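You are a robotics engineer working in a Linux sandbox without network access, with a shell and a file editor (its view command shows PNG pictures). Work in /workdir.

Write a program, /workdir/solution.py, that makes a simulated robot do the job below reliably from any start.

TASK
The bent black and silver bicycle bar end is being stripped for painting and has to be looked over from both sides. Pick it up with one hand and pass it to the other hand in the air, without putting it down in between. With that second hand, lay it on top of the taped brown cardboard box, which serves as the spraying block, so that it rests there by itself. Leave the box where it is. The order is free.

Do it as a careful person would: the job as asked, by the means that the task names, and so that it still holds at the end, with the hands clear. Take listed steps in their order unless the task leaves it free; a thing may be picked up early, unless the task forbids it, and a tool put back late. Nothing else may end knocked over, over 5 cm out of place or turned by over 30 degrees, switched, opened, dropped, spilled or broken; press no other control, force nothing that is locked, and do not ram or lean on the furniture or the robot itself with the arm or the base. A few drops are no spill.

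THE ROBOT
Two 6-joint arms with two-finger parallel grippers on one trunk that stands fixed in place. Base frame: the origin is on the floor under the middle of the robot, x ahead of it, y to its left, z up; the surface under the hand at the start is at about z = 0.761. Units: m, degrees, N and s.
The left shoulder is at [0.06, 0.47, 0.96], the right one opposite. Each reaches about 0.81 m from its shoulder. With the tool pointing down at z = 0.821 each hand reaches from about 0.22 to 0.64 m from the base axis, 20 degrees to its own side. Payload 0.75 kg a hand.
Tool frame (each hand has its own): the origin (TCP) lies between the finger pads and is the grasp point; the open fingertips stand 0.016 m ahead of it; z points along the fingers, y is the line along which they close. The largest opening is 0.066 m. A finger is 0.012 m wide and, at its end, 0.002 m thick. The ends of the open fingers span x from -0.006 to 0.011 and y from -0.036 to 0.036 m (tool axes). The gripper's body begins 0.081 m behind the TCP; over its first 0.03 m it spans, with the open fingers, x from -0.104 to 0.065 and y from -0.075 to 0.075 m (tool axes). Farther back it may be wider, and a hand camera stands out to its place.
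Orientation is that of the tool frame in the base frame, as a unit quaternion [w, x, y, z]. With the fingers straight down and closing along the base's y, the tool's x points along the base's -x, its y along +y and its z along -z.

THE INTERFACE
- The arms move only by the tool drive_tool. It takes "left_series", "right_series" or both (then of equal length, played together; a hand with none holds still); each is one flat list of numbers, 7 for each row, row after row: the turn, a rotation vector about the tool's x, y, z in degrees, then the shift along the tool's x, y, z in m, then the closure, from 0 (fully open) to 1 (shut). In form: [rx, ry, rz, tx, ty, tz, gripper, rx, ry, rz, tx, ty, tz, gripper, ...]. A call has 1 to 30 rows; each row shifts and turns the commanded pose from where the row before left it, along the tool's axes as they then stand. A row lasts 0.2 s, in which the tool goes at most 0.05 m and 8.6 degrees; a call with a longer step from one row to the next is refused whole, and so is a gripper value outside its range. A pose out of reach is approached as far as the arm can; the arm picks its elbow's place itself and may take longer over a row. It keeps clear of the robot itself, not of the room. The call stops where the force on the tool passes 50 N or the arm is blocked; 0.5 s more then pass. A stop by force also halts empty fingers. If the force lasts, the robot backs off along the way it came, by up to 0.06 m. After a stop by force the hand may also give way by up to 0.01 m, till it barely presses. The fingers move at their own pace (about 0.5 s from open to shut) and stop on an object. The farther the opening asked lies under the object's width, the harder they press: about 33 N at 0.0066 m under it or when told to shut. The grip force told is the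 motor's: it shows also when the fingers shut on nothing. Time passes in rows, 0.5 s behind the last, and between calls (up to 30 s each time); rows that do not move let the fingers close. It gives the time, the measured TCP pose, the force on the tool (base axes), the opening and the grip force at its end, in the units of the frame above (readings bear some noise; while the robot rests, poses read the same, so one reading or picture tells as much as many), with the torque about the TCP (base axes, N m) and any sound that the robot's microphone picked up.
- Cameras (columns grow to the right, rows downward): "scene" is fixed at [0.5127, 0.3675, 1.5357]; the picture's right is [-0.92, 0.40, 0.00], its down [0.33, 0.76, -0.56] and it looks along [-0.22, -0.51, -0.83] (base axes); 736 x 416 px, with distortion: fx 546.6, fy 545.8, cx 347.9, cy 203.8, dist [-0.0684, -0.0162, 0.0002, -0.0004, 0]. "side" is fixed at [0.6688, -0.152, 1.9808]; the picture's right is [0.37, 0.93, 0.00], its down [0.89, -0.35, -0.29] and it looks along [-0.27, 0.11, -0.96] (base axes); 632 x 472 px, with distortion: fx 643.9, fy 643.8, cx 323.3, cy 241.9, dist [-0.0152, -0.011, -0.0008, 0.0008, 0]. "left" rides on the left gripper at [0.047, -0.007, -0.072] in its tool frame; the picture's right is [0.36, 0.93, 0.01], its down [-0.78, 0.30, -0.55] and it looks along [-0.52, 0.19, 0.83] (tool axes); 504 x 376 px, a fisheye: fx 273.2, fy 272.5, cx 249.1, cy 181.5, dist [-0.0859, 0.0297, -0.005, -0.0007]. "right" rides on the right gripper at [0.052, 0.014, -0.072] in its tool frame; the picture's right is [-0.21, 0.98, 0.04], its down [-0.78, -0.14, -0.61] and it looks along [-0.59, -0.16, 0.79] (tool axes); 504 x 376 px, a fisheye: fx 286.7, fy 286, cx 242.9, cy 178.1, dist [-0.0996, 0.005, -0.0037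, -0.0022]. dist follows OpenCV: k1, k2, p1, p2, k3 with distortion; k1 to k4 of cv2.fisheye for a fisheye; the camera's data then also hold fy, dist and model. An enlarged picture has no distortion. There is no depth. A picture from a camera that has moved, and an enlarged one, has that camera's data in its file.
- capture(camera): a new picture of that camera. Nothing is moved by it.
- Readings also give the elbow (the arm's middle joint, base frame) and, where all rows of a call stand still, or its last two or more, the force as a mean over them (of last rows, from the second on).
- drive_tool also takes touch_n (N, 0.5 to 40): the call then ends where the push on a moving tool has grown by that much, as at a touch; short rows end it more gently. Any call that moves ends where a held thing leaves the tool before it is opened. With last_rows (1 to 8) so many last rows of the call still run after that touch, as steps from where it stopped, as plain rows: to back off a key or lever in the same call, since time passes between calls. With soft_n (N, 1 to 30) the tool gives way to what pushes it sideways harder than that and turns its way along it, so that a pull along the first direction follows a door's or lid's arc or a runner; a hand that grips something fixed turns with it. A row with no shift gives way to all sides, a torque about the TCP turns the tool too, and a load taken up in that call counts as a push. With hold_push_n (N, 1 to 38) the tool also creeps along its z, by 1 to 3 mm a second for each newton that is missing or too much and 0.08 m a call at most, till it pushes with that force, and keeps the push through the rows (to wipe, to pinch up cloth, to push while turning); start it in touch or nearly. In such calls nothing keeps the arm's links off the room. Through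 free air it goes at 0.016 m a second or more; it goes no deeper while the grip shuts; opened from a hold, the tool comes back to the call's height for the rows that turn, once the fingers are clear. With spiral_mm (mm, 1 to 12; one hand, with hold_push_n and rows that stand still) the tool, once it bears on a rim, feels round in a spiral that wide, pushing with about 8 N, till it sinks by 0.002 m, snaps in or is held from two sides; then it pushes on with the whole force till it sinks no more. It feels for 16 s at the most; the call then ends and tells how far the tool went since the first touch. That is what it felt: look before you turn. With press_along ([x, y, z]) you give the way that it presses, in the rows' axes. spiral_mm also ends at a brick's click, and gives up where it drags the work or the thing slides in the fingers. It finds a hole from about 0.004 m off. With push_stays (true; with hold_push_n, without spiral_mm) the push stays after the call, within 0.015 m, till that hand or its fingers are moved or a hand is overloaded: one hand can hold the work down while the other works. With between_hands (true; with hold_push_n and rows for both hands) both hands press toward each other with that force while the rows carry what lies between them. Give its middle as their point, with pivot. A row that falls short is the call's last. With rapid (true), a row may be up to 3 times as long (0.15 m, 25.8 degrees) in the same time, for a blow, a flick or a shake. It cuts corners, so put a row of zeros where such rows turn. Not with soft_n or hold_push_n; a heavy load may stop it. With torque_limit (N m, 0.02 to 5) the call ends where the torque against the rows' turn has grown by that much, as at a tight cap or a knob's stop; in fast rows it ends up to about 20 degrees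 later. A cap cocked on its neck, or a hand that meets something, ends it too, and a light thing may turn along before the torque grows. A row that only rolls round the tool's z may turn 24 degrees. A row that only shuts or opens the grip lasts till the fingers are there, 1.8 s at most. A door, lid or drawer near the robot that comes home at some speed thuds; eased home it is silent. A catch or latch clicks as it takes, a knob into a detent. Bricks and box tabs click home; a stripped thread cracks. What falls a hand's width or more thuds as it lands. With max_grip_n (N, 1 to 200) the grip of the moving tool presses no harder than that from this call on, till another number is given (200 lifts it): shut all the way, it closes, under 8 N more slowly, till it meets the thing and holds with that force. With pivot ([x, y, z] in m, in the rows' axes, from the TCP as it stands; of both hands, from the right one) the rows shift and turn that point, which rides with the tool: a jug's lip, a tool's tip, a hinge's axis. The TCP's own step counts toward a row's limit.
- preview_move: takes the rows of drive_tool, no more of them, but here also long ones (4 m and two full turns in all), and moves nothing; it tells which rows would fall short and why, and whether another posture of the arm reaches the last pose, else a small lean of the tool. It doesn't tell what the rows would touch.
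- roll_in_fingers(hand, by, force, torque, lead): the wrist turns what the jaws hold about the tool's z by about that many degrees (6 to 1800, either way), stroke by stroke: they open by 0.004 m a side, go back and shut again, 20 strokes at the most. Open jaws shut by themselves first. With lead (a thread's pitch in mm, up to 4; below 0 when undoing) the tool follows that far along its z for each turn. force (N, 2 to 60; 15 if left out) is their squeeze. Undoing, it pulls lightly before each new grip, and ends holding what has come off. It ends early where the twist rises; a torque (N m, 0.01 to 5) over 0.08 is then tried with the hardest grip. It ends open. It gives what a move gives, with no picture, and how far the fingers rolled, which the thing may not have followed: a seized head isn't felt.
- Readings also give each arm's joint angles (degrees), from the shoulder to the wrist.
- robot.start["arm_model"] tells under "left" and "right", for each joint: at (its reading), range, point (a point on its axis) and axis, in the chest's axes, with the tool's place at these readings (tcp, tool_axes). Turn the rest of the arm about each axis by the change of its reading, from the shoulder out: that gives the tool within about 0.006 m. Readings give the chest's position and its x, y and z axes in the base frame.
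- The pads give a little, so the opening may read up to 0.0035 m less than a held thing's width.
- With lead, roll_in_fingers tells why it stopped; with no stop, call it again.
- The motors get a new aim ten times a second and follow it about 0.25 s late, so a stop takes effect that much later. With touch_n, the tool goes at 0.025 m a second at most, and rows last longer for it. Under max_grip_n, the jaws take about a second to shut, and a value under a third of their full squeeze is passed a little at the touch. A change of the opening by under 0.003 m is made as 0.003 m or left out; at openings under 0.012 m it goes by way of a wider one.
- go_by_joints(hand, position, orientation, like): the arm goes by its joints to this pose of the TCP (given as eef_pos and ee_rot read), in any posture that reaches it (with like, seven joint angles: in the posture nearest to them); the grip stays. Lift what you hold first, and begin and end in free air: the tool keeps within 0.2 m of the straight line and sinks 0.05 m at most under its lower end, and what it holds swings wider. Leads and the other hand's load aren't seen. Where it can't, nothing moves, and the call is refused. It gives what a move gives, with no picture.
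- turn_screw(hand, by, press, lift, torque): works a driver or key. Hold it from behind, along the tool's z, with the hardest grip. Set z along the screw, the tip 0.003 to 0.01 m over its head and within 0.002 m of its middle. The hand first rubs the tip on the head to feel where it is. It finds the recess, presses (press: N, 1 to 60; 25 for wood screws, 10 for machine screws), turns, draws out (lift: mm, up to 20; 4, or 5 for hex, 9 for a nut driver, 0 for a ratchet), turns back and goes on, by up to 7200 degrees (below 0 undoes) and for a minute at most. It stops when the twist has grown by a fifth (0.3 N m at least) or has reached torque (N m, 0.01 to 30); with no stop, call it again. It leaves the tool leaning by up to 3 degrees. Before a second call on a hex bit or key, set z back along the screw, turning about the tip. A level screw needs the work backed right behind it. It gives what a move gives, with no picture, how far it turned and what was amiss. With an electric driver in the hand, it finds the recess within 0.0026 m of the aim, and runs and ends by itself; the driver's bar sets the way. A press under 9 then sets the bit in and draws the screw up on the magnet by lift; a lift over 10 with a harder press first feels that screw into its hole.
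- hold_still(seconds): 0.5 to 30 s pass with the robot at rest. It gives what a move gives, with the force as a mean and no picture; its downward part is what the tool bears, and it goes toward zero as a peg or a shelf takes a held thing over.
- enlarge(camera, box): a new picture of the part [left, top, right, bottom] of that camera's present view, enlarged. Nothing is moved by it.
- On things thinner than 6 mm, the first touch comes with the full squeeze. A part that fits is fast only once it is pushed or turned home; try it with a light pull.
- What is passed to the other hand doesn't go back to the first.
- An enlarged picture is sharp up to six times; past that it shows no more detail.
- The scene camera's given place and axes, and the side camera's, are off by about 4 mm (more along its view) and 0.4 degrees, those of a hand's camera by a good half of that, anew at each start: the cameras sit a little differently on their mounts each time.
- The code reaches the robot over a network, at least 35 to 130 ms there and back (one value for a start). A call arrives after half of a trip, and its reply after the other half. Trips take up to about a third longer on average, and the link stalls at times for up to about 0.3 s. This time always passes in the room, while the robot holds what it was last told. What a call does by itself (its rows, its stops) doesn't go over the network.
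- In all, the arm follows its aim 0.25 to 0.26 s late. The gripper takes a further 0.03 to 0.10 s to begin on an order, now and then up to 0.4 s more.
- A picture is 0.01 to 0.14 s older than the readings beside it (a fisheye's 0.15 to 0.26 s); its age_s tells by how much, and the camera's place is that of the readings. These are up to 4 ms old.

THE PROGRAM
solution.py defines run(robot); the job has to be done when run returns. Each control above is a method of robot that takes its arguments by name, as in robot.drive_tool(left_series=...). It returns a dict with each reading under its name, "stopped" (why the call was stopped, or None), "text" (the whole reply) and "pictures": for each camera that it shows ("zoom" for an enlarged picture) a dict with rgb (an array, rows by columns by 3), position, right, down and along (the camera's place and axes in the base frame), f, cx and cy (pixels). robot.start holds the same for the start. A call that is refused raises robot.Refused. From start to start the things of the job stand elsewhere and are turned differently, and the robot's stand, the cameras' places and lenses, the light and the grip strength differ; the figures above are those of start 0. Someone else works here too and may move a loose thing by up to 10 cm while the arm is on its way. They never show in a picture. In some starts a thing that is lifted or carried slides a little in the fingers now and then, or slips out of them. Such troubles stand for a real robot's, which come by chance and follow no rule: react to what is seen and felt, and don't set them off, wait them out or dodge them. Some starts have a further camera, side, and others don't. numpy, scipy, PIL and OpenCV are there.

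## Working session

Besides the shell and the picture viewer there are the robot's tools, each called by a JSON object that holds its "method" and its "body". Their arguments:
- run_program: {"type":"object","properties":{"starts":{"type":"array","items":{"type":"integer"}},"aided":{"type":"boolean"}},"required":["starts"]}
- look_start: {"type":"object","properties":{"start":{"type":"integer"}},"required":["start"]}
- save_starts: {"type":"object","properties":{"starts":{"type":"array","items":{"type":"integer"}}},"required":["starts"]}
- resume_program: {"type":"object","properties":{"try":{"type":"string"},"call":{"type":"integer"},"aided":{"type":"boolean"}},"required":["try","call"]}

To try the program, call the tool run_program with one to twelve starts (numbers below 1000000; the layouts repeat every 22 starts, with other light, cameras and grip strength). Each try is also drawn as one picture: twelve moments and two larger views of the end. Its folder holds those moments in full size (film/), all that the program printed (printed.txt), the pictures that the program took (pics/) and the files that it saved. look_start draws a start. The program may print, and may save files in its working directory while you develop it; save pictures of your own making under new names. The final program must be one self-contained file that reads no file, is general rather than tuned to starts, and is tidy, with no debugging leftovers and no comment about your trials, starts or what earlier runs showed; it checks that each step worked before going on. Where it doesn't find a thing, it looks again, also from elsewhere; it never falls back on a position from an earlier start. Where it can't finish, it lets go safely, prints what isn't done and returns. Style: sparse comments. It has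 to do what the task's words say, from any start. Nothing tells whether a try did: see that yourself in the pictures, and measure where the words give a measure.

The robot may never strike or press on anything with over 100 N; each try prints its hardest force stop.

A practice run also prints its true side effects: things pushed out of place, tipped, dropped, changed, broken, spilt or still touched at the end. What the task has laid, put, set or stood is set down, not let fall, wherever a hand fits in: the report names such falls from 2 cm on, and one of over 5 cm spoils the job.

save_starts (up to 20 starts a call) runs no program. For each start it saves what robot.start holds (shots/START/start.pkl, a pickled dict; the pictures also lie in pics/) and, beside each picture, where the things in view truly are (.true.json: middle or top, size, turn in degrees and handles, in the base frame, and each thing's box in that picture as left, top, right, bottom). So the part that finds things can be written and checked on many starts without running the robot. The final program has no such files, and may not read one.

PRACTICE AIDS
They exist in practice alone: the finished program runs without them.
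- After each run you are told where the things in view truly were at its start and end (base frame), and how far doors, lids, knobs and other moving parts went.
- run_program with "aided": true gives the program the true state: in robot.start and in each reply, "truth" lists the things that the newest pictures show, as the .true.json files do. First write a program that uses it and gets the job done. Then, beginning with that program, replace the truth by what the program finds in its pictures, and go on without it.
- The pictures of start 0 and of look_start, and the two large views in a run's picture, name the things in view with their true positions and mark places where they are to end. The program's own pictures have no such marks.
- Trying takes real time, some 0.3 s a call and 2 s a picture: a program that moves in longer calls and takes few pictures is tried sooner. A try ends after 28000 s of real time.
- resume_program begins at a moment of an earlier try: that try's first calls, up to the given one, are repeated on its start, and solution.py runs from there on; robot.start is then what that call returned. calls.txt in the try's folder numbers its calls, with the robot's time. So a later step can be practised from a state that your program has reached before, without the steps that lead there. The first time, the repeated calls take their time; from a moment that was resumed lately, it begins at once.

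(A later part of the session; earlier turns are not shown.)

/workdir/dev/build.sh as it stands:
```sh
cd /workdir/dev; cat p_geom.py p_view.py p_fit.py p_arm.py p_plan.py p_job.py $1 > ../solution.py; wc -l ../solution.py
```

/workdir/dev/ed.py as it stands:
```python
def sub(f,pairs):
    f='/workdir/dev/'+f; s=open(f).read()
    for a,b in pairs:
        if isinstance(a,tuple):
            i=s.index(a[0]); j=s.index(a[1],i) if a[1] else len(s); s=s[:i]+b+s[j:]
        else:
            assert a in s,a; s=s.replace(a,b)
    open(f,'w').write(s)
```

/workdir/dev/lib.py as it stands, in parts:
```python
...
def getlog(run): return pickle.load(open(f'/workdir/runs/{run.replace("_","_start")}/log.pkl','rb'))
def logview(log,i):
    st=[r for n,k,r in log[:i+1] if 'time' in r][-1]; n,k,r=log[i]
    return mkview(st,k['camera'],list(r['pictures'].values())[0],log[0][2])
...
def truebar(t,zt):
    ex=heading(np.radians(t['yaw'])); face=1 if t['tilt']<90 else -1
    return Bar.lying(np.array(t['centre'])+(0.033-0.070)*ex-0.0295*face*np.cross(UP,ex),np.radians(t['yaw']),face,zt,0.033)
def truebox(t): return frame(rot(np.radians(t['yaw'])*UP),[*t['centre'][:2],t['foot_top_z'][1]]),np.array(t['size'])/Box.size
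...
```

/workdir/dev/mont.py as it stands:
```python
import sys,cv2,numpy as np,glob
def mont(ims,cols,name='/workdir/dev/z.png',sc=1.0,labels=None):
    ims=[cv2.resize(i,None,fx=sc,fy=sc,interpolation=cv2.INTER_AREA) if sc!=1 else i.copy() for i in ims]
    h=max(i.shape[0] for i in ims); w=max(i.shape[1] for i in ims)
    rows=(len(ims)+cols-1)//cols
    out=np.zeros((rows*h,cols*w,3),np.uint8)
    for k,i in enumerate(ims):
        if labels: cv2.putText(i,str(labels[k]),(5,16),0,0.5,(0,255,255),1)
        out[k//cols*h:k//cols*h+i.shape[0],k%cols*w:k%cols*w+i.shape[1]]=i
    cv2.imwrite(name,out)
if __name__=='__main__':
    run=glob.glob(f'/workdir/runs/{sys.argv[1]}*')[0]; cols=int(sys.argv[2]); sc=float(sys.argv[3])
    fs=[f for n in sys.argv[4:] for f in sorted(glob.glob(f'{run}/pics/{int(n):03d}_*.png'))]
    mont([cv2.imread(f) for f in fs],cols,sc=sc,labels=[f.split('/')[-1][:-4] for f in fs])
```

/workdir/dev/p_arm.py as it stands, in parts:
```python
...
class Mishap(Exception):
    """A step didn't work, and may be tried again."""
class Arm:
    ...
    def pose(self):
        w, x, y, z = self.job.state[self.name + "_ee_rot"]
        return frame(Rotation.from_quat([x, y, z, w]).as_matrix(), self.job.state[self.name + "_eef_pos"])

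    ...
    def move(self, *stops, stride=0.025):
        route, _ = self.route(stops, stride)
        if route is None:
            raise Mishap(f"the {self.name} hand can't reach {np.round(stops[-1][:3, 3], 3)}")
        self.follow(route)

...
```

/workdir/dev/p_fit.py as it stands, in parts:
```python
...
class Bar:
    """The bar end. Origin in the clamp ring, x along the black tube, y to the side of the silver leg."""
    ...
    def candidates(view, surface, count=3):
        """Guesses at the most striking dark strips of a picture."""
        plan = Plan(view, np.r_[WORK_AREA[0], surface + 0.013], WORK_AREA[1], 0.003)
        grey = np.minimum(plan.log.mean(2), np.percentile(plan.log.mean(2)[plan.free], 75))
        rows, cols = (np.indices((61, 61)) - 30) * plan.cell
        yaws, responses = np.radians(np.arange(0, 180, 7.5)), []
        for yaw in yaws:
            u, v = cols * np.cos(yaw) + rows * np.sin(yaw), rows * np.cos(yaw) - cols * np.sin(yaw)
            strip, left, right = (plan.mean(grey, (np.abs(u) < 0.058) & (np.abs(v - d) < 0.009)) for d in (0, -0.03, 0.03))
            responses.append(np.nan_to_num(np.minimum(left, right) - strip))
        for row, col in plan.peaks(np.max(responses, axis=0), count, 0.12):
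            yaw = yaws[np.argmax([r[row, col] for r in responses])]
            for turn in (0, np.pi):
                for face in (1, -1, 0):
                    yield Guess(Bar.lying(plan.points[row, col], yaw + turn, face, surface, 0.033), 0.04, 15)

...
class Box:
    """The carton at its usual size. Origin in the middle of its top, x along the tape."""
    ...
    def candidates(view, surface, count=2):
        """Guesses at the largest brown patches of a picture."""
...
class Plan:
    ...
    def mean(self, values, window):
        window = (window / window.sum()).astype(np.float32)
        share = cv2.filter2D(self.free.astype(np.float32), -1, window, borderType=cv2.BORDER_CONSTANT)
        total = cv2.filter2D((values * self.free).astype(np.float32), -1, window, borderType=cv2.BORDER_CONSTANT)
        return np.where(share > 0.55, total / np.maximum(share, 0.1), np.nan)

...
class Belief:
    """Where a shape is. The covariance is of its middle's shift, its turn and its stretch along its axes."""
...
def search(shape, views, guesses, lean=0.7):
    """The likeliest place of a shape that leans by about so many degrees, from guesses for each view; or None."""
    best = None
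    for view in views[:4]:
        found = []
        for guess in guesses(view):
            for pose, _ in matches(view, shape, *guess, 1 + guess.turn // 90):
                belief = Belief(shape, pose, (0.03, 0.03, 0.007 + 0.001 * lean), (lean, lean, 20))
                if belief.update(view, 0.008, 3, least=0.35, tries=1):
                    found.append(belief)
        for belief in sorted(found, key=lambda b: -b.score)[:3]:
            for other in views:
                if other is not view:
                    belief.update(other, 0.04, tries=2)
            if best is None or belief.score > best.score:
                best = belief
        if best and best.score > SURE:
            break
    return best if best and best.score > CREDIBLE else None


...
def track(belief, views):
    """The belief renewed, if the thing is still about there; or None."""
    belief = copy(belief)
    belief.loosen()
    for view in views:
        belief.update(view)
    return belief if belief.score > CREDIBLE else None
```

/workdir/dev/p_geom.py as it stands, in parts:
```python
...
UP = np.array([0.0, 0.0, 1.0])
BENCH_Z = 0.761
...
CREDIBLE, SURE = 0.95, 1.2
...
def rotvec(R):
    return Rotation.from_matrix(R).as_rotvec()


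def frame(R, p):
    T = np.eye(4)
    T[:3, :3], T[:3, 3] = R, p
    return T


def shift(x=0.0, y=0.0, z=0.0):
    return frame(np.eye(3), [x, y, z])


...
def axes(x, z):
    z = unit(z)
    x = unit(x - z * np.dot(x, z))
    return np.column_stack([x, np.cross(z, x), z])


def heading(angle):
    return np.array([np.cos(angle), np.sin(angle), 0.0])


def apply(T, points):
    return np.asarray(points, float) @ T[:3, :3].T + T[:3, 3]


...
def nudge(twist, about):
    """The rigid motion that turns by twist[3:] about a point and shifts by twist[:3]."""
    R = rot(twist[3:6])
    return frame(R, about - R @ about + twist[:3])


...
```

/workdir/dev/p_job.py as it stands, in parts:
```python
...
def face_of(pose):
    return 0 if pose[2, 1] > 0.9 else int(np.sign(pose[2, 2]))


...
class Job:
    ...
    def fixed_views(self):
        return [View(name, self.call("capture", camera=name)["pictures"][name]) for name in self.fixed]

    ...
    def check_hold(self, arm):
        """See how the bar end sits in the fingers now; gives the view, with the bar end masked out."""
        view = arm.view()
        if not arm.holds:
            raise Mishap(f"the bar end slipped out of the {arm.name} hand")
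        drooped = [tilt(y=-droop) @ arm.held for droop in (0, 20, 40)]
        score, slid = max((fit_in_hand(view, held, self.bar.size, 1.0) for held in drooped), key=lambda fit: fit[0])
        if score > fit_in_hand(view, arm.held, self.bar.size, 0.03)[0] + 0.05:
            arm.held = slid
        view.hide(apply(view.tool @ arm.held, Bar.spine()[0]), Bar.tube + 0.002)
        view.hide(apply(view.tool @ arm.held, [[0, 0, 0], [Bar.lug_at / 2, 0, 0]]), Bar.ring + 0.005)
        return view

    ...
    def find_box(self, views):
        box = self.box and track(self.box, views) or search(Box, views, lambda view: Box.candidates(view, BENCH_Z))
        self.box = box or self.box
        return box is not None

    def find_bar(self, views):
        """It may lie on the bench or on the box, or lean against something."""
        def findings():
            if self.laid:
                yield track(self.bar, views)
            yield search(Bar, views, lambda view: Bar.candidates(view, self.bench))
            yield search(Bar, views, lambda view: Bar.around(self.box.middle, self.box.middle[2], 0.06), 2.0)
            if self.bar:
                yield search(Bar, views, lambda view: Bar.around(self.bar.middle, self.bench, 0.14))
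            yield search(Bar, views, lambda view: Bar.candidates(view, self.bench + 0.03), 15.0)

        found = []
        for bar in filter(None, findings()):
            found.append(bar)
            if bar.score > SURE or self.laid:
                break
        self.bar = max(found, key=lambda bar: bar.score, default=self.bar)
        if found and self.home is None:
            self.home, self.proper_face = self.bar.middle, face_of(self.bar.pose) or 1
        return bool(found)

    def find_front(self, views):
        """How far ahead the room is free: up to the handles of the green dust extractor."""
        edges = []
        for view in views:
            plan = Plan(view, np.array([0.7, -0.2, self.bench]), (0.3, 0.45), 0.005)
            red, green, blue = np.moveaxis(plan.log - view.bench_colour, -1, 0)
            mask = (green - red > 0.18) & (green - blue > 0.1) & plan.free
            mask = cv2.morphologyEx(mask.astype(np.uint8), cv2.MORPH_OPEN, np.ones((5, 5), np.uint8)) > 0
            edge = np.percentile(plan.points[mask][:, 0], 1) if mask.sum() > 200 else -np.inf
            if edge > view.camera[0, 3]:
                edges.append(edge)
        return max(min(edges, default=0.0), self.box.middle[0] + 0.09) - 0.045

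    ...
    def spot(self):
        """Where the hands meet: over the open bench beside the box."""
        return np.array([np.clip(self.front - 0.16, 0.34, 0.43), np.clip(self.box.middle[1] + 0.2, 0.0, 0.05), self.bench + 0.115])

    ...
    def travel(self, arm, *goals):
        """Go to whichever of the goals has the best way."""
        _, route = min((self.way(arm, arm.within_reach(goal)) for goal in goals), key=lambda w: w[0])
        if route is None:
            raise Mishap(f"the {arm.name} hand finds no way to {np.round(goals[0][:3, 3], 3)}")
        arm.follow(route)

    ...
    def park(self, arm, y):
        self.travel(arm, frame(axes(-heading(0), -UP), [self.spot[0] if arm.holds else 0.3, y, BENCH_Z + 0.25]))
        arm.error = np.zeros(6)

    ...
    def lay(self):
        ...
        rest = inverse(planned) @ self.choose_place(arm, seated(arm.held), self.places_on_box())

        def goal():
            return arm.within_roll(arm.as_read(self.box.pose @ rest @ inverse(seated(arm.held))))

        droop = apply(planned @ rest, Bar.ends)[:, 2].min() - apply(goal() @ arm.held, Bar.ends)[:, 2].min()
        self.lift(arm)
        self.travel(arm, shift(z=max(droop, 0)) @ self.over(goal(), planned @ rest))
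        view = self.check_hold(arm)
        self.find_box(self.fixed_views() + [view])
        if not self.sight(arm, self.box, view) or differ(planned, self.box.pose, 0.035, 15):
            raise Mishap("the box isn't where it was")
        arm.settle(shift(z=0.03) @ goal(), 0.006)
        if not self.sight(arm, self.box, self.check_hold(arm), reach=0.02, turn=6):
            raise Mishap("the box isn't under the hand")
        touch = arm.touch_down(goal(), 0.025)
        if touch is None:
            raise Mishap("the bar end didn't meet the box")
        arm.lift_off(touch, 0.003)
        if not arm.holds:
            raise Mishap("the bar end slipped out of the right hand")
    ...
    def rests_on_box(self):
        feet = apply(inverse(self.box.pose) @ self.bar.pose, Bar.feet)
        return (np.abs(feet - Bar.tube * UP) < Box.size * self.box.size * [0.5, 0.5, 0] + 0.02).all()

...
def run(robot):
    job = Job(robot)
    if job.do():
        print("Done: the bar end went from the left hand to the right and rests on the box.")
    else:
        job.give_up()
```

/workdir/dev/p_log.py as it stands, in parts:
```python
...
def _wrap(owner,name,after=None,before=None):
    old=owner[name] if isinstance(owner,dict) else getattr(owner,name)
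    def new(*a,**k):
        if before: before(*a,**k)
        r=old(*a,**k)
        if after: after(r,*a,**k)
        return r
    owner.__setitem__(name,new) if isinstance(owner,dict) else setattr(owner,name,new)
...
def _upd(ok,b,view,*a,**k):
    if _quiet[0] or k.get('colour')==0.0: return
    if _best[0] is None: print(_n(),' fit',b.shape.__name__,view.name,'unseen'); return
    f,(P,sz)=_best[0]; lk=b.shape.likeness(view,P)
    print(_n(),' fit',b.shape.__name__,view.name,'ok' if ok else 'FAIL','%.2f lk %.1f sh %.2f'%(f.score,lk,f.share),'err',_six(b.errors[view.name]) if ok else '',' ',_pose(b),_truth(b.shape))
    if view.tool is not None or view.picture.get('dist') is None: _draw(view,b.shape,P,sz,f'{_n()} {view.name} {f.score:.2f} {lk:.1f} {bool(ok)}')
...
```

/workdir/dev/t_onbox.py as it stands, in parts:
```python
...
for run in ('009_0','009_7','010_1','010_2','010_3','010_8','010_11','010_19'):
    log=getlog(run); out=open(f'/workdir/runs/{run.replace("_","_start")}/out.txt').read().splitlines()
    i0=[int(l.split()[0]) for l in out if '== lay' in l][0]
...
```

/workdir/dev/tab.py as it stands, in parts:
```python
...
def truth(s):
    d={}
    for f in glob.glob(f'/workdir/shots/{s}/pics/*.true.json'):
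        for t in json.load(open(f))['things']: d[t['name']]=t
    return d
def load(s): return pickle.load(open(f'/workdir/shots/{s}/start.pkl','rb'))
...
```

```bash
cd /workdir/dev && python ev.py 019; grep -v settle ../runs/019_start4052/out.txt | cut -c1-170 | tail -n +12; echo;  grep -v settle ../runs/019_start8096/out.txt | cut -c1-170 | head -20
```

```text
019_start1003 side feet [ 7. 11. 12.] com 52.0 boxmoved 0 F 33 took ('ring',5,0).0189 ('leg',25,-18).021 touch [(T,8.),(T,7.)] fail 0 sb 0 []
019_start2017 side feet [10.  7. 11.] com 50.0 boxmoved 1 F 20 took ('leg',0,0).0209 ('ring',35,0).0209 touch [(T,7.),(T,2.)] fail 1 sb 0 []
019_start3041 side feet [ 6. 24. 21.] com 44.0 boxmoved 2 F 34 took ('ring',5,0).0204 ('leg',15,-12).021 touch [(T,5.),(T,6.)] fail 0 sb 0 []
019_start4052 side feet [18. 31. 10.] com 44.0 boxmoved 7 F 25 took ('ring',5,0).0205 ('leg',25,-18).0207 ('ring',5,0).0194 touch [(T,4.),(T,18.),(T,-2.),(T,11.)] fail 0 sb 0 []
019_start5069 side feet [15. 41. 19.] com 46.0 boxmoved 0 F 28 took ('ring',5,0).0198 ('leg',15,0).0213 touch [(T,7.),(T,1.)] fail 0 sb 0 []
019_start6078 side feet [13. 35. 14.] com 45.0 boxmoved 0 F 23 took ('leg',0,0).0207 ('ring',35,0).0211 touch [(T,4.),(T,-1.)] fail 0 sb 0 []
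019_start7085 side feet [14. 18. 19.] com 52.0 boxmoved 0 F 29 took ('ring',5,0).0202 ('leg',30,-12).0194 touch [(T,8.),(T,5.)] fail 0 sb 0 []
019_start8096 side feet [ 5. 38. 27.] com 41.0 boxmoved 5 F 28 took ('ring',5,0).0198 ('leg',30,-18).019 touch [(T,-4.),(T,10.)] fail 2 sb 1 []
31  hold left [0.86, 0.85, 0.8, 0.85] pitch 4 [ 0.4   -0.013  0.87 ] yaw -128 tilt 0 T [0.401, -0.008, 0.871] -127.0 1
44 took ('leg', 25, -18) right [ 0.365 -0.067  0.869] F [1.0, -0.3, 0.9] gap 0.0207 t 68.9
47 == lay front 0.550 bench 0.751 t 77
49  hold right [0.89, 0.88, 0.84, 0.84] pitch 26 [ 0.4   -0.01   0.868] yaw -128 tilt 3 T [0.401, -0.008, 0.87] -127.0 1
52  hold right [0.85, 0.81, 0.0, 0.67] pitch 29 [ 0.429 -0.201  0.877] yaw -112 tilt 4 T [0.428, -0.198, 0.879] -110.0 8
54  fit Box scene ok 0.73 lk 1.0 sh 1.00 err -0 0 1 | -0.0 -0.2 -0.0   [ 0.414 -0.185  0.82 ] yaw 61 tilt 0 T [0.413, -0.195, 0.785] 59.0 0
54  fit Box side ok 0.70 lk 1.0 sh 1.00 err 1 -3 -4 | -0.2 -0.1 -0.4   [ 0.412 -0.192  0.818] yaw 60 tilt 0 T [0.413, -0.195, 0.785] 59.0 0
54  fit Box right ok 0.77 lk 1.0 sh 0.62 err -2 1 -4 | 0.6 -0.4 -2.1   [ 0.407 -0.195  0.815] yaw 60 tilt 0 T [0.413, -0.195, 0.785] 59.0 0
54  fit Box right ok 0.79 lk 1.0 sh 0.62 err -1 1 -3 | 0.6 -0.4 -2.2   [ 0.406 -0.196  0.813] yaw 60 tilt 0 T [0.413, -0.195, 0.785] 59.0 0
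58  hold right [0.84, 0.83, 0.0, 0.84] pitch 29 [ 0.414 -0.2    0.856] yaw -111 tilt 4 T [0.416, -0.199, 0.855] -112.0 9
58  fit Box right ok 0.87 lk 1.0 sh 0.57 err -1 3 -4 | 1.5 0.2 -2.3   [ 0.406 -0.195  0.813] yaw 60 tilt 0 T [0.413, -0.195, 0.785] 59.0 0
65 touch True off [ 1. -2. 18.] right [ 0.4   -0.264  0.834] F [1.2, 1.8, 1.1] gap 0.0209 t 97.0
69   liftoff right [ 0.397 -0.264  0.837] F [-4.5, -0.6, -9.2] gap 0.0209 t 100.2
76 == survey
76  fit Box scene ok 0.70 lk 1.0 sh 1.00 err 0 0 3 | -0.3 -0.1 -0.0   [ 0.41  -0.184  0.813] yaw 59 tilt 0 T [0.411, -0.196, 0.785] 58.0 0
76  fit Box side ok 0.74 lk 1.0 sh 1.00 err 0 -3 -5 | -0.4 -0.1 -0.2   [ 0.409 -0.191  0.813] yaw 59 tilt 0 T [0.411, -0.196, 0.785] 58.0 0
76  fit Box right ok 0.73 lk 1.0 sh 0.86 err -5 -0 -6 | -0.7 -2.0 -2.9   [ 0.4   -0.195  0.811] yaw 59 tilt 0 T [0.411, -0.196, 0.785] 58.0 0
76  fit Bar scene ok 0.54 lk 1.0 sh 1.00 err 0 0 -2 | 0.3 -0.2 0.0   [ 0.42  -0.198  0.842] yaw -112 tilt 3 T [0.417, -0.199, 0.834] -112.0 4
76  fit Bar side ok 0.60 lk 1.0 sh 1.00 err 0 -0 -1 | -0.0 -0.1 -0.0   [ 0.419 -0.199  0.842] yaw -112 tilt 3 T [0.417, -0.199, 0.834] -112.0 4
76  fit Bar right ok 0.61 lk 1.0 sh 0.89 err -2 2 -5 | -1.9 2.3 -1.9   [ 0.416 -0.202  0.841] yaw -112 tilt 3 T [0.417, -0.199, 0.834] -112.0 4
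76 == pick front 0.550 bench 0.743 t 107
79  fit Bar right ok 0.66 lk 1.0 sh 1.00 err 0 0 -2 | -2.4 1.1 -0.2   [ 0.421 -0.2    0.84 ] yaw -116 tilt 3 T [0.417, -0.199, 0.834] -112.0 4
82  fit Bar right ok 0.74 lk 1.0 sh 0.83 err -1 1 -3 | -2.1 1.1 -0.4   [ 0.42  -0.199  0.839] yaw -115 tilt 3 T [0.417, -0.199, 0.834] -112.0 4
95 touch True off [ 3.  2. -2.] right [ 0.41  -0.152  0.834] F [-6.6, -6.4, -2.9] gap 0.0559 t 132.1
97  fit Bar right ok 0.70 lk 1.0 sh 0.70 err -3 1 -4 | -1.2 -0.1 -0.3   [ 0.419 -0.199  0.839] yaw -115 tilt 3 T [0.417, -0.198, 0.833] -112.0 4
98 took ('ring', 5, 0) right [ 0.408 -0.151  0.834] F [0.7, 1.2, 0.2] gap 0.0194 t 135.2
101  hold right [0.86, 0.85, 0.0, 0.64] pitch 6 [ 0.416 -0.206  0.88 ] yaw -115 tilt 1 T [0.415, -0.205, 0.873] -112.0 2
101 == lay front 0.550 bench 0.743 t 138
103  hold right [0.86, 0.85, 0.0, 0.86] pitch 6 [ 0.416 -0.206  0.88 ] yaw -115 tilt 1 T [0.415, -0.205, 0.873] -112.0 2
106  hold right [0.84, 0.82, 0.0, 0.85] pitch 6 [ 0.408 -0.2    0.87 ] yaw -112 tilt 2 T [0.407, -0.199, 0.864] -109.0 3
108  fit Box scene ok 0.67 lk 1.0 sh 1.00 err 0 -0 0 | -0.1 -0.1 0.1   [ 0.414 -0.199  0.811] yaw 56 tilt 0 T [0.418, -0.2, 0.785] 56.0 0
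108  fit Box side ok 0.60 lk 1.0 sh 1.00 err 0 -1 -8 | -0.1 -0.2 -0.1   [ 0.413 -0.2    0.811] yaw 56 tilt 0 T [0.418, -0.2, 0.785] 56.0 0
108  fit Box right ok 0.82 lk 1.0 sh 0.40 err -2 -0 -2 | -3.6 -3.6 -3.2   [ 0.416 -0.202  0.812] yaw 56 tilt 0 T [0.418, -0.2, 0.785] 56.0 0
108  fit Box right ok 0.82 lk 1.0 sh 0.40 err -2 -0 -2 | -3.4 -3.2 -3.1   [ 0.417 -0.202  0.812] yaw 56 tilt 0 T [0.418, -0.2, 0.785] 56.0 0
113  hold right [0.66, 0.65, 0.0, 0.67] pitch 6 [ 0.425 -0.206  0.856] yaw -114 tilt 4 T [0.422, -0.207, 0.854] -114.0 8
113  fit Box right ok 0.87 lk 1.0 sh 0.39 err -2 0 -1 | -3.5 -3.6 -3.3   [ 0.417 -0.202  0.812] yaw 56 tilt 0 T [0.418, -0.2, 0.785] 56.0 0
122 touch True off [ 2.  0. 11.] right [ 0.414 -0.157  0.835] F [-1.4, -0.8, 1.7] gap 0.0194 t 160.6
124   liftoff right [ 0.414 -0.158  0.839] F [-10.6, -11.0, -2.7] gap 0.0194 t 162.1
131 == survey
131  fit Box scene ok 0.70 lk 1.0 sh 1.00 err -0 -1 -7 | 0.5 0.2 0.0   [ 0.413 -0.226  0.812] yaw 56 tilt 0 T [0.418, -0.2, 0.785] 56.0 0
131  fit Box side ok 0.71 lk 1.0 sh 1.00 err 1 5 -7 | 0.3 -0.1 -0.1   [ 0.415 -0.211  0.813] yaw 56 tilt 0 T [0.418, -0.2, 0.785] 56.0 0
131  fit Box right ok 0.71 lk 1.0 sh 0.86 err 1 4 -3 | -0.6 -1.1 -3.5   [ 0.422 -0.205  0.813] yaw 56 tilt 0 T [0.418, -0.2, 0.785] 56.0 0
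131  fit Bar scene ok 0.54 lk 1.0 sh 1.00 err 0 0 -0 | 0.1 -0.0 0.0   [ 0.432 -0.197  0.841] yaw -112 tilt 3 T [0.424, -0.207, 0.834] -114.0 4
131  fit Bar side ok 0.56 lk 1.0 sh 1.00 err 0 -1 -0 | -0.2 -0.0 -0.2   [ 0.427 -0.204  0.841] yaw -113 tilt 3 T [0.424, -0.207, 0.834] -114.0 4
131  fit Bar right ok 0.66 lk 1.0 sh 0.88 err -2 0 -3 | -3.1 -1.2 -4.9   [ 0.428 -0.204  0.839] yaw -113 tilt 3 T [0.424, -0.207, 0.834] -114.0 4
Done: the bar end went from the left hand to the right and rests on the box.

0 == survey
0 search Box () ('[ 0.449 -0.157  0.835] yaw 34 tilt 0', [0.86, 0.78, 0.57, 0.7]) T [0.45, -0.161, 0.798] -146.0 0
0 search Bar () ('[0.435 0.085 0.777] yaw -77 tilt 3', [0.56, 0.49, 0.39]) T [0.435, 0.071, 0.775] -78.0 4
0 search Bar (2.0,) None T [0.435, 0.071, 0.775] -78.0 4
0 search Bar (15.0,) ('[0.447 0.067 0.783] yaw -79 tilt 4', [0.56, 0.55, 0.44, 0.38]) T [0.435, 0.071, 0.775] -78.0 4
0 == pick front 0.660 bench 0.765 t 0
4  fit Bar left FAIL 0.38 lk 1.0 sh 0.92 err    [0.447 0.067 0.783] yaw -79 tilt 4 T [0.435, 0.071, 0.775] -78.0 4
Setback: the bar end isn't where it was
6 == survey
12  fit Box scene ok 0.85 lk 1.0 sh 1.00 err -0 -0 -0 | -0.1 -0.0 0.0   [ 0.447 -0.16   0.835] yaw 35 tilt 0 T [0.45, -0.161, 0.798] -146.0 0
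12  fit Box side ok 0.92 lk 1.0 sh 1.00 err -0 -0 -0 | -0.0 0.0 -0.1   [ 0.447 -0.161  0.835] yaw 35 tilt 0 T [0.45, -0.161, 0.798] -146.0 0
12  fit Box left unseen
12  fit Box right FAIL 0.38 lk 0.0 sh 0.17 err    [ 0.447 -0.161  0.835] yaw 35 tilt 0 T [0.45, -0.161, 0.798] -146.0 0
12 search Bar () ('[0.428 0.084 0.775] yaw -78 tilt 3', [0.51, 0.5]) T [0.435, 0.071, 0.775] -78.0 4
12 search Bar (2.0,) None T [0.435, 0.071, 0.775] -78.0 4
12 search Bar () ('[0.427 0.085 0.775] yaw -78 tilt 3', [0.54, 0.48]) T [0.435, 0.071, 0.775] -78.0 4
12 search Bar (15.0,) None T [0.435, 0.071, 0.775] -78.0 4
12 == pick front 0.660 bench 0.765 t 45
15  fit Bar left ok 0.60 lk 1.0 sh 0.83 err 0 -0 2 | 2.5 -0.9 0.1   [0.44  0.069 0.779] yaw -75 tilt 3 T [0.435, 0.071, 0.775] -78.0 4
18  fit Bar left ok 0.64 lk 1.0 sh 0.73 err 0 0 2 | 2.3 -0.6 0.0   [0.44  0.07  0.779] yaw -75 tilt 3 T [0.435, 0.071, 0.775] -78.0 4
```

```bash
cd /workdir/dev && cat show.py; python show.py 2 1 019_8096 4 7 8 15
```

```text
import sys,pickle,glob; sys.path.insert(0,'/workdir/dev')
from mont import *
cols=int(sys.argv[1]); sc=float(sys.argv[2]); ims=[]; lab=[]
for a in sys.argv[3:]:
    if '_' in a: run=a; log=pickle.load(open(f'/workdir/runs/{a.replace("_","_start")}/log.pkl','rb')); continue
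    for c,p in log[int(a)][2]['pictures'].items(): ims.append(p['rgb'][...,::-1].copy()); lab.append(f'{run} {a} {c}')
mont(ims,cols,sc=sc,labels=lab)
```

View /workdir/dev/z.png

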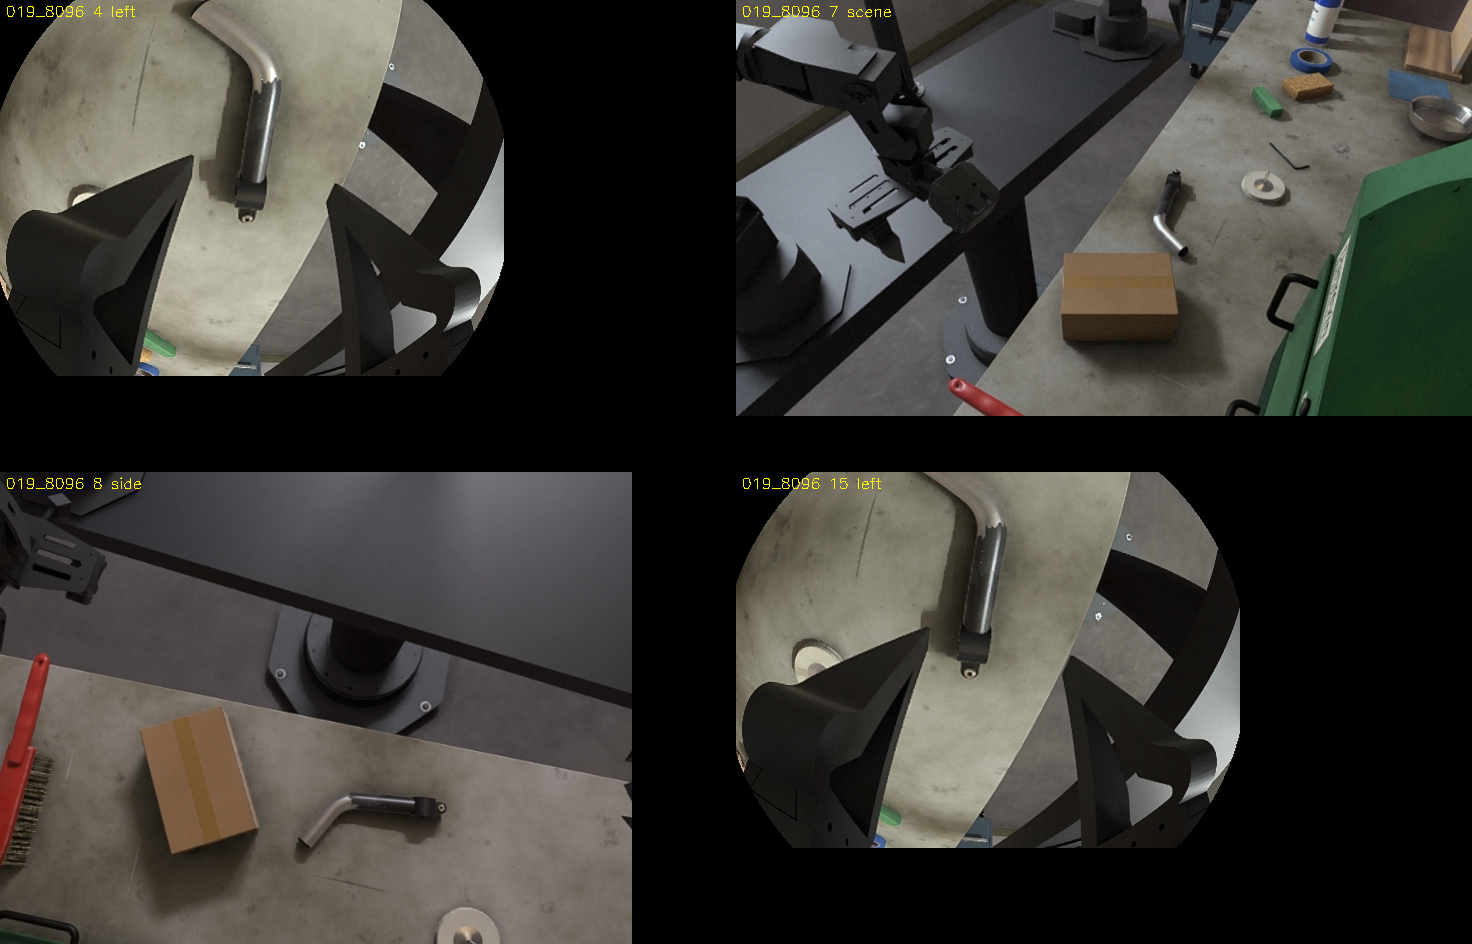

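View /workdir/runs/019_start8096/fits.png

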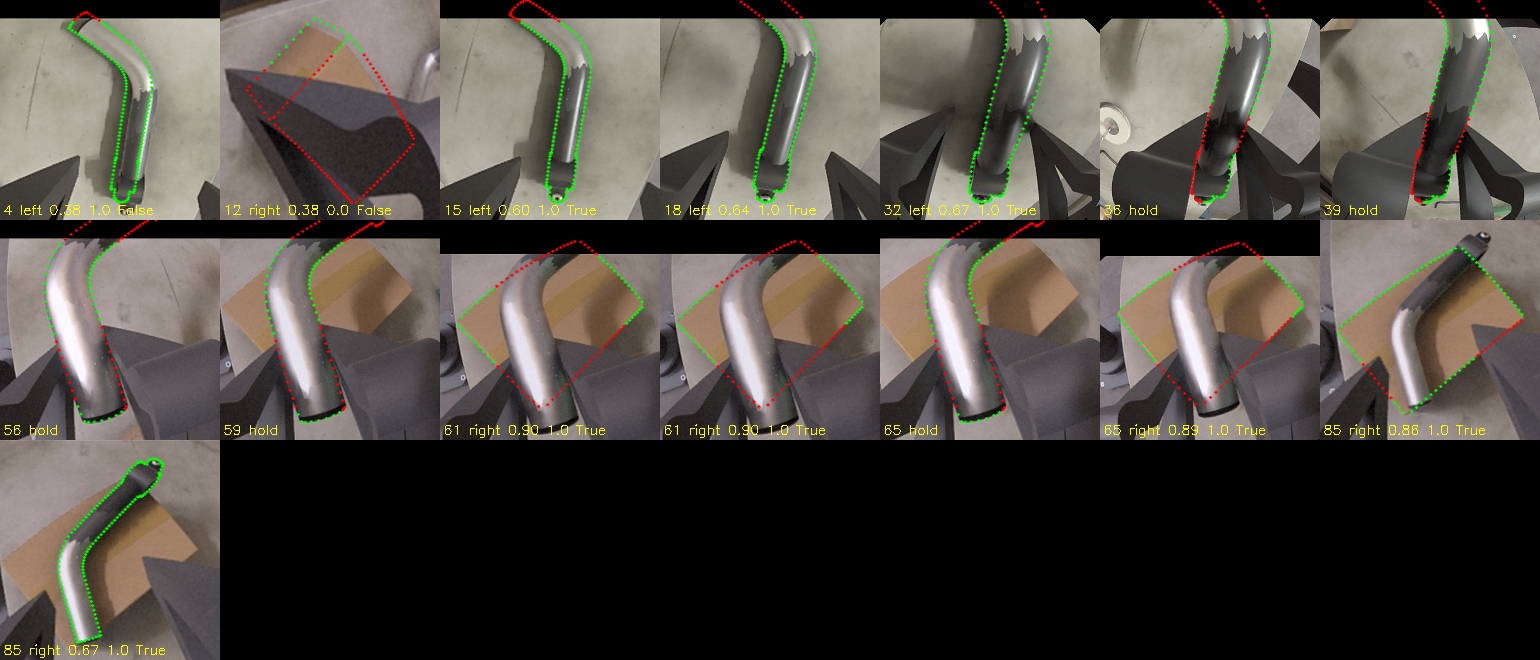

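```bash
cd /workdir/dev && python - <<'E'
from ed import sub
sub('p_job.py',[
(("        found = []\n        for bar in filter","    def find_front"),'''        best = None
        for bar in filter(None, findings()):
            if best is None or bar.score > best.score + 0.1:
                best = self.bar = bar
            if best.score > SURE or self.laid:
                break
        if best and self.home is None:
            self.home, self.proper_face = best.middle, face_of(best.pose) or 1
        return best is not None

'''),
("[0.5, 0.5, 0] + 0.02).all()","[0.5, 0.5, 0] + [0.02, 0.02, 0.035]).all()"),
])
sub('p_log.py',[("k.get('colour')==0.0","k.get('tries')==3")])
E
cat tab.py; ls ../shots | wc -l
```

```text
import pickle,json,glob,os
import numpy as np
def truth(s):
    d={}
    for f in glob.glob(f'/workdir/shots/{s}/pics/*.true.json'):
        for t in json.load(open(f))['things']: d[t['name']]=t
    return d
def load(s): return pickle.load(open(f'/workdir/shots/{s}/start.pkl','rb'))
if __name__=='__main__':
  for s in sorted(map(int,os.listdir('/workdir/shots'))):
    d=truth(s); st=load(s)
    b=[v for k,v in d.items() if 'bar end' in k]; c=d.get('sanding disc carton')
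    print(s,list(st['pictures']),[(x['name'],x['centre'],x['size'],x['yaw'],x['tilt'],x['foot_top_z']) for x in b])
    print('    ',c and (c['centre'],c['size'],c['yaw'],c['foot_top_z']), st['left_eef_pos'],st['right_eef_pos'], st['pictures']['scene']['position'])
    print('    ',[k for k in d])
40
```

{"method": "save_starts", "body": {"starts": [10200,20201,30202,40203,50204,60205,70206,80207,90208,100209,110210,120211,130212,140213,150214,160215,170216,180217,190218,200219]}}

```text
shots/10200: start.pkl, pics/000_scene.true.json, pics/000_right.true.json, pics/000_left.true.json, pics/000_side.true.json
shots/20201: start.pkl, pics/000_scene.true.json, pics/000_right.true.json, pics/000_left.true.json, pics/000_side.true.json
shots/30202: start.pkl, pics/000_scene.true.json, pics/000_right.true.json, pics/000_left.true.json, pics/000_side.true.json
shots/40203: start.pkl, pics/000_scene.true.json, pics/000_right.true.json, pics/000_left.true.json, pics/000_side.true.json
shots/50204: start.pkl, pics/000_scene.true.json, pics/000_right.true.json, pics/000_left.true.json, pics/000_side.true.json
shots/60205: start.pkl, pics/000_scene.true.json, pics/000_right.true.json, pics/000_left.true.json, pics/000_side.true.json
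shots/70206: start.pkl, pics/000_scene.true.json, pics/000_right.true.json, pics/000_left.true.json, pics/000_side.true.json
shots/80207: start.pkl, pics/000_scene.true.json, pics/000_right.true.json, pics/000_left.true.json, pics/000_side.true.json
shots/90208: start.pkl, pics/000_scene.true.json, pics/000_right.true.json, pics/000_left.true.json, pics/000_side.true.json
shots/100209: start.pkl, pics/000_scene.true.json, pics/000_right.true.json, pics/000_left.true.json, pics/000_side.true.json
shots/110210: start.pkl, pics/000_scene.true.json, pics/000_right.true.json, pics/000_left.true.json, pics/000_side.true.json
shots/120211: start.pkl, pics/000_scene.true.json, pics/000_right.true.json, pics/000_left.true.json, pics/000_side.true.json
shots/130212: start.pkl, pics/000_scene.true.json, pics/000_right.true.json, pics/000_left.true.json, pics/000_side.true.json
shots/140213: start.pkl, pics/000_scene.true.json, pics/000_right.true.json, pics/000_left.true.json, pics/000_side.true.json
shots/150214: start.pkl, pics/000_scene.true.json, pics/000_right.true.json, pics/000_left.true.json, pics/000_side.true.json
shots/160215: start.pkl, pics/000_scene.true.json, pics/000_right.true.json, pics/000_left.true.json, pics/000_side.true.json
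shots/170216: start.pkl, pics/000_scene.true.json, pics/000_right.true.json, pics/000_left.true.json, pics/000_side.true.json
shots/180217: start.pkl, pics/000_scene.true.json, pics/000_right.true.json, pics/000_left.true.json, pics/000_side.true.json
shots/190218: start.pkl, pics/000_scene.true.json, pics/000_right.true.json, pics/000_left.true.json, pics/000_side.true.json
shots/200219: start.pkl, pics/000_scene.true.json, pics/000_right.true.json, pics/000_left.true.json, pics/000_side.true.json
```

```bash
cd /workdir/dev && export OMP_NUM_THREADS=1 && cat > t_find.py <<'E'
from lib import *
from multiprocessing import Pool
def one(s):
    T=truth(s); c=T['sanding disc carton']; P,S=truebox(c); B=truebar(T['left bar end'],c['foot_top_z'][0]); o=f'{s:6d} tilt {T["left bar end"]["tilt"]}'
    for drop in (0,1):
        class R: start=load(s)
        if drop: R.start['pictures'].pop('side')
        j=Job(R); a=j.find_box(j.views); b=a and j.find_bar(j.views)
        o+=' | '+('box %.2f %2.0f z%+3.0f'%(j.box.score,1000*np.linalg.norm((j.box.middle-P[:3,3])[:2]),1000*(j.bench-c['foot_top_z'][0])) if a else 'NOBOX')
        o+=(' bar %.2f %2.0f %2.0fd'%(j.bar.score,1000*np.linalg.norm(j.bar.middle-apply(B,Bar.middle)),np.degrees(np.linalg.norm(rotvec(j.bar.pose[:3,:3]@B[:3,:3].T)))) if b else ' NOBAR')
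        if a and 'filter door' in T: o+=' fr %.0f'%(1000*(T['filter door']['centre'][0]-j.find_front(j.views)))
    return o
if __name__=='__main__':
  with Pool(2) as p:
    for o in p.imap(one,[s for s in sorted(map(int,os.listdir('/workdir/shots'))) if int(sys.argv[1])<=s<int(sys.argv[2])]): print(o,flush=True)
E
time python t_find.py 100 1000000
```

```text
 10200 tilt 4 | box 1.71  1 z -2 bar 1.25  4  1d fr 52 | box 1.62  1 z -3 bar 1.26  4  0d fr 52
 20201 tilt 4 | box 1.58  2 z +4 bar 1.50  2  1d fr 34 | box 1.58  2 z +3 bar 1.39  4  1d fr 24
 30202 tilt 4 | box 1.76  4 z -9 bar 1.19  5  0d fr 49 | box 1.63  3 z -8 bar 1.08  5  1d fr 49
 40203 tilt 4 | box 1.73  1 z -1 bar 1.43  2  1d fr 31 | box 1.53  2 z -2 bar 1.43  1  0d fr 6
 50204 tilt 4 | box 1.74  2 z -2 bar 1.32  3  1d fr 13 | box 1.46  4 z -1 bar 1.28  4  0d fr 13
 60205 tilt 4 | box 1.79  3 z +6 bar 1.36  6  1d fr 63 | box 1.62  3 z +6 bar 1.36  8  1d fr 63
 70206 tilt 4 | box 1.63  3 z +4 bar 1.35  7  0d fr 38 | box 1.58  4 z +4 bar 1.35  8  0d fr 28
 80207 tilt 4 | box 1.79  7 z +1 bar 1.44 10  0d | box 1.55 10 z +1 bar 1.22 11  1d
 90208 tilt 4 | box 1.70  2 z -0 bar 1.49  4  0d fr 40 | box 1.70  3 z -0 bar 1.30  5  0d fr 40
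100209 tilt 4 | box 1.59  3 z -1 bar 1.38  4  0d fr 43 | box 1.59  4 z -2 bar 1.38 15  1d fr 43
110210 tilt 4 | box 1.36  3 z -1 bar 1.32  6  1d fr 46 | box 1.31  4 z -2 bar 1.14  8  1d fr 46
120211 tilt 4 | box 1.73  4 z -4 bar 1.51  8  0d fr 47 | box 1.52  6 z -4 bar 1.25 11  0d fr 7
130212 tilt 4 | box 1.45  4 z -4 bar 1.31  5  1d fr 43 | box 1.19  7 z -6 bar 1.31  6  0d fr 38
140213 tilt 4 | box 1.56  6 z +3 bar 1.45  5  1d fr 33 | box 1.47  9 z +1 bar 1.44  7  2d fr 33
150214 tilt 4 | box 1.58  4 z +2 bar 1.41  7  0d fr 7 | box 1.58 12 z +8 bar 1.32 10  0d fr 12
160215 tilt 4 | box 1.75 11 z -3 bar 1.31  9  1d fr 51 | box 1.42 14 z -2 bar 1.01  7  0d fr 51
170216 tilt 4 | box 1.61  5 z +2 bar 1.32 10  0d fr 39 | box 1.60  7 z +1 bar 1.32 12  0d fr 39
180217 tilt 4 | box 1.79  2 z +0 bar 1.53  1  0d fr 58 | box 1.71  4 z -1 bar 1.28  3  0d fr 58
190218 tilt 4 | box 1.78  2 z +3 bar 1.55  4  1d fr 50 | box 1.69  1 z +2 bar 1.56  8  1d fr 47
200219 tilt 4 | box 1.72  2 z +1 bar 1.42  2  0d fr 36 | box 1.67  3 z +1 bar 1.42  3  0d fr 36
real	7m6.751s
user	11m17.874s
sys	0m0.976s
```

```bash
cd /workdir/dev && export OMP_NUM_THREADS=1 && cat > t_moved.py <<'E'
from lib import *
from multiprocessing import Pool
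import re
def one(run):
    log=getlog(run); out=open(f'/workdir/runs/{run.replace("_","_start")}/out.txt').read()
    n=int(re.findall(r'(\d+)  fit Box scene',out[out.index('== lay'):])[0])
    T={t['name']:t for t in log[0][2]['truth']}; P,S=truebox(T['sanding disc carton'])
    class R: start=log[0][2]
    j=Job(R); views=[logview(log,i) for i in (n-1,n,n-2)]; rng=np.random.default_rng(1); o=run
    for d in (0.025,0.04,0.05,0.07,0.1):
        a=rng.uniform(0,6.3); Q=nudge(np.r_[d*heading(a),0,0,rng.normal(0,0.1)],P[:3,3])@P
        j.box=Belief(Box,Q,0.003,1,S); j.box.cov[6:,6:]=np.eye(3)*0.01**2; t=track(j.box,views)
        o+=' | %s'%('%.2f %.0f'%(t.score,1000*np.linalg.norm(t.middle-P[:3,3])) if t else '-')
    t=search(Box, views, lambda view: Box.candidates(view, BENCH_Z))
    return o+' || %s'%('%.2f %.0f'%(t.score,1000*np.linalg.norm(t.middle-P[:3,3])) if t else '-')
if __name__=='__main__':
  with Pool(2) as p:
    for o in p.imap(one,[d.split('/')[-1].replace('start','') for d in sorted(glob.glob('/workdir/runs/019_*'))]): print(o,flush=True)
E
time python t_moved.py
```

```text
019_1003 | 1.55 6 | 1.55 6 | 1.55 6 | 1.28 17 | - || 1.56 17
019_2017 | 1.58 4 | 1.59 2 | 1.59 4 | - | - || 1.60 10
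019_3041 | 1.42 8 | 1.16 8 | 1.42 7 | 1.03 4 | - || 1.45 12
019_4052 | 1.46 5 | 1.46 5 | 1.46 5 | - | - || 1.45 10
019_5069 | 1.48 2 | 1.48 1 | - | - | - || 1.48 3
019_6078 | 1.37 5 | 1.37 5 | 1.36 4 | - | - || 1.38 6
019_7085 | 1.36 4 | 1.36 4 | - | - | - || 1.37 5
019_8096 | 1.53 2 | 1.53 1 | - | 1.35 11 | - || 1.55 1
real	1m1.490s
user	1m17.312s
sys	0m0.627s
```

```bash
cd /workdir/dev && export OMP_NUM_THREADS=1 && python - <<'E'
from ed import sub
sub('p_job.py',[
("        self.travel(arm, frame(axes(-heading(0), -UP), [self.spot[0] if arm.holds else 0.3, y, BENCH_Z + 0.25]))\n",
'''        goal = frame(axes(-heading(0), -UP), [self.spot[0] if arm.holds else 0.3, y, BENCH_Z + 0.25])
        if self.box:
            self.travel(arm, goal)
        else:
            arm.move(goal)
'''),
('''        if not arm.holds:
            raise Mishap("the bar end slipped out of the right hand")
        self.bar = Belief(Bar, arm.true_pose @ arm.held, 0.005, 3, self.bar.size)
''','''        view = self.check_hold(arm)
        self.bar = Belief(Bar, arm.true_pose @ arm.held, 0.005, 3, self.bar.size)
        if not self.find_box(self.fixed_views() + [view]) or not self.rests_on_box():
            raise Mishap("the box isn't under the bar end")
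'''),
])
sub('p_fit.py',[("        grey = np.minimum(plan.log.mean(2), np.percentile","        if not plan.free.any():\n            return\n        grey = np.minimum(plan.log.mean(2), np.percentile")])
E
cat > p_move.py <<'E'

_fb0=Job.find_box; _cnt=Counter()
def _fbx(j,v):
    _cnt['b']+=1
    return False if _cnt['b']==1 else _fb0(j,v)
Job.find_box=_fbx
def _mv(j,*a):
    _cnt['p']+=1
    if _cnt['p']==1: j.bar.pose=shift(0.03,0.06)@j.bar.pose
def _ml(j,*a):
    _cnt['l']+=1
    if _cnt['l']==1: j.box.pose=shift(-0.03,0.08)@j.box.pose
_wrap(Job,'pick',None,_mv); _wrap(Job,'lay',None,_ml)
E
sh build.sh "p_log.py p_move.py"; python t_dry.py | grep -c MISHAP
```

```text
1348 ../solution.py
0
```

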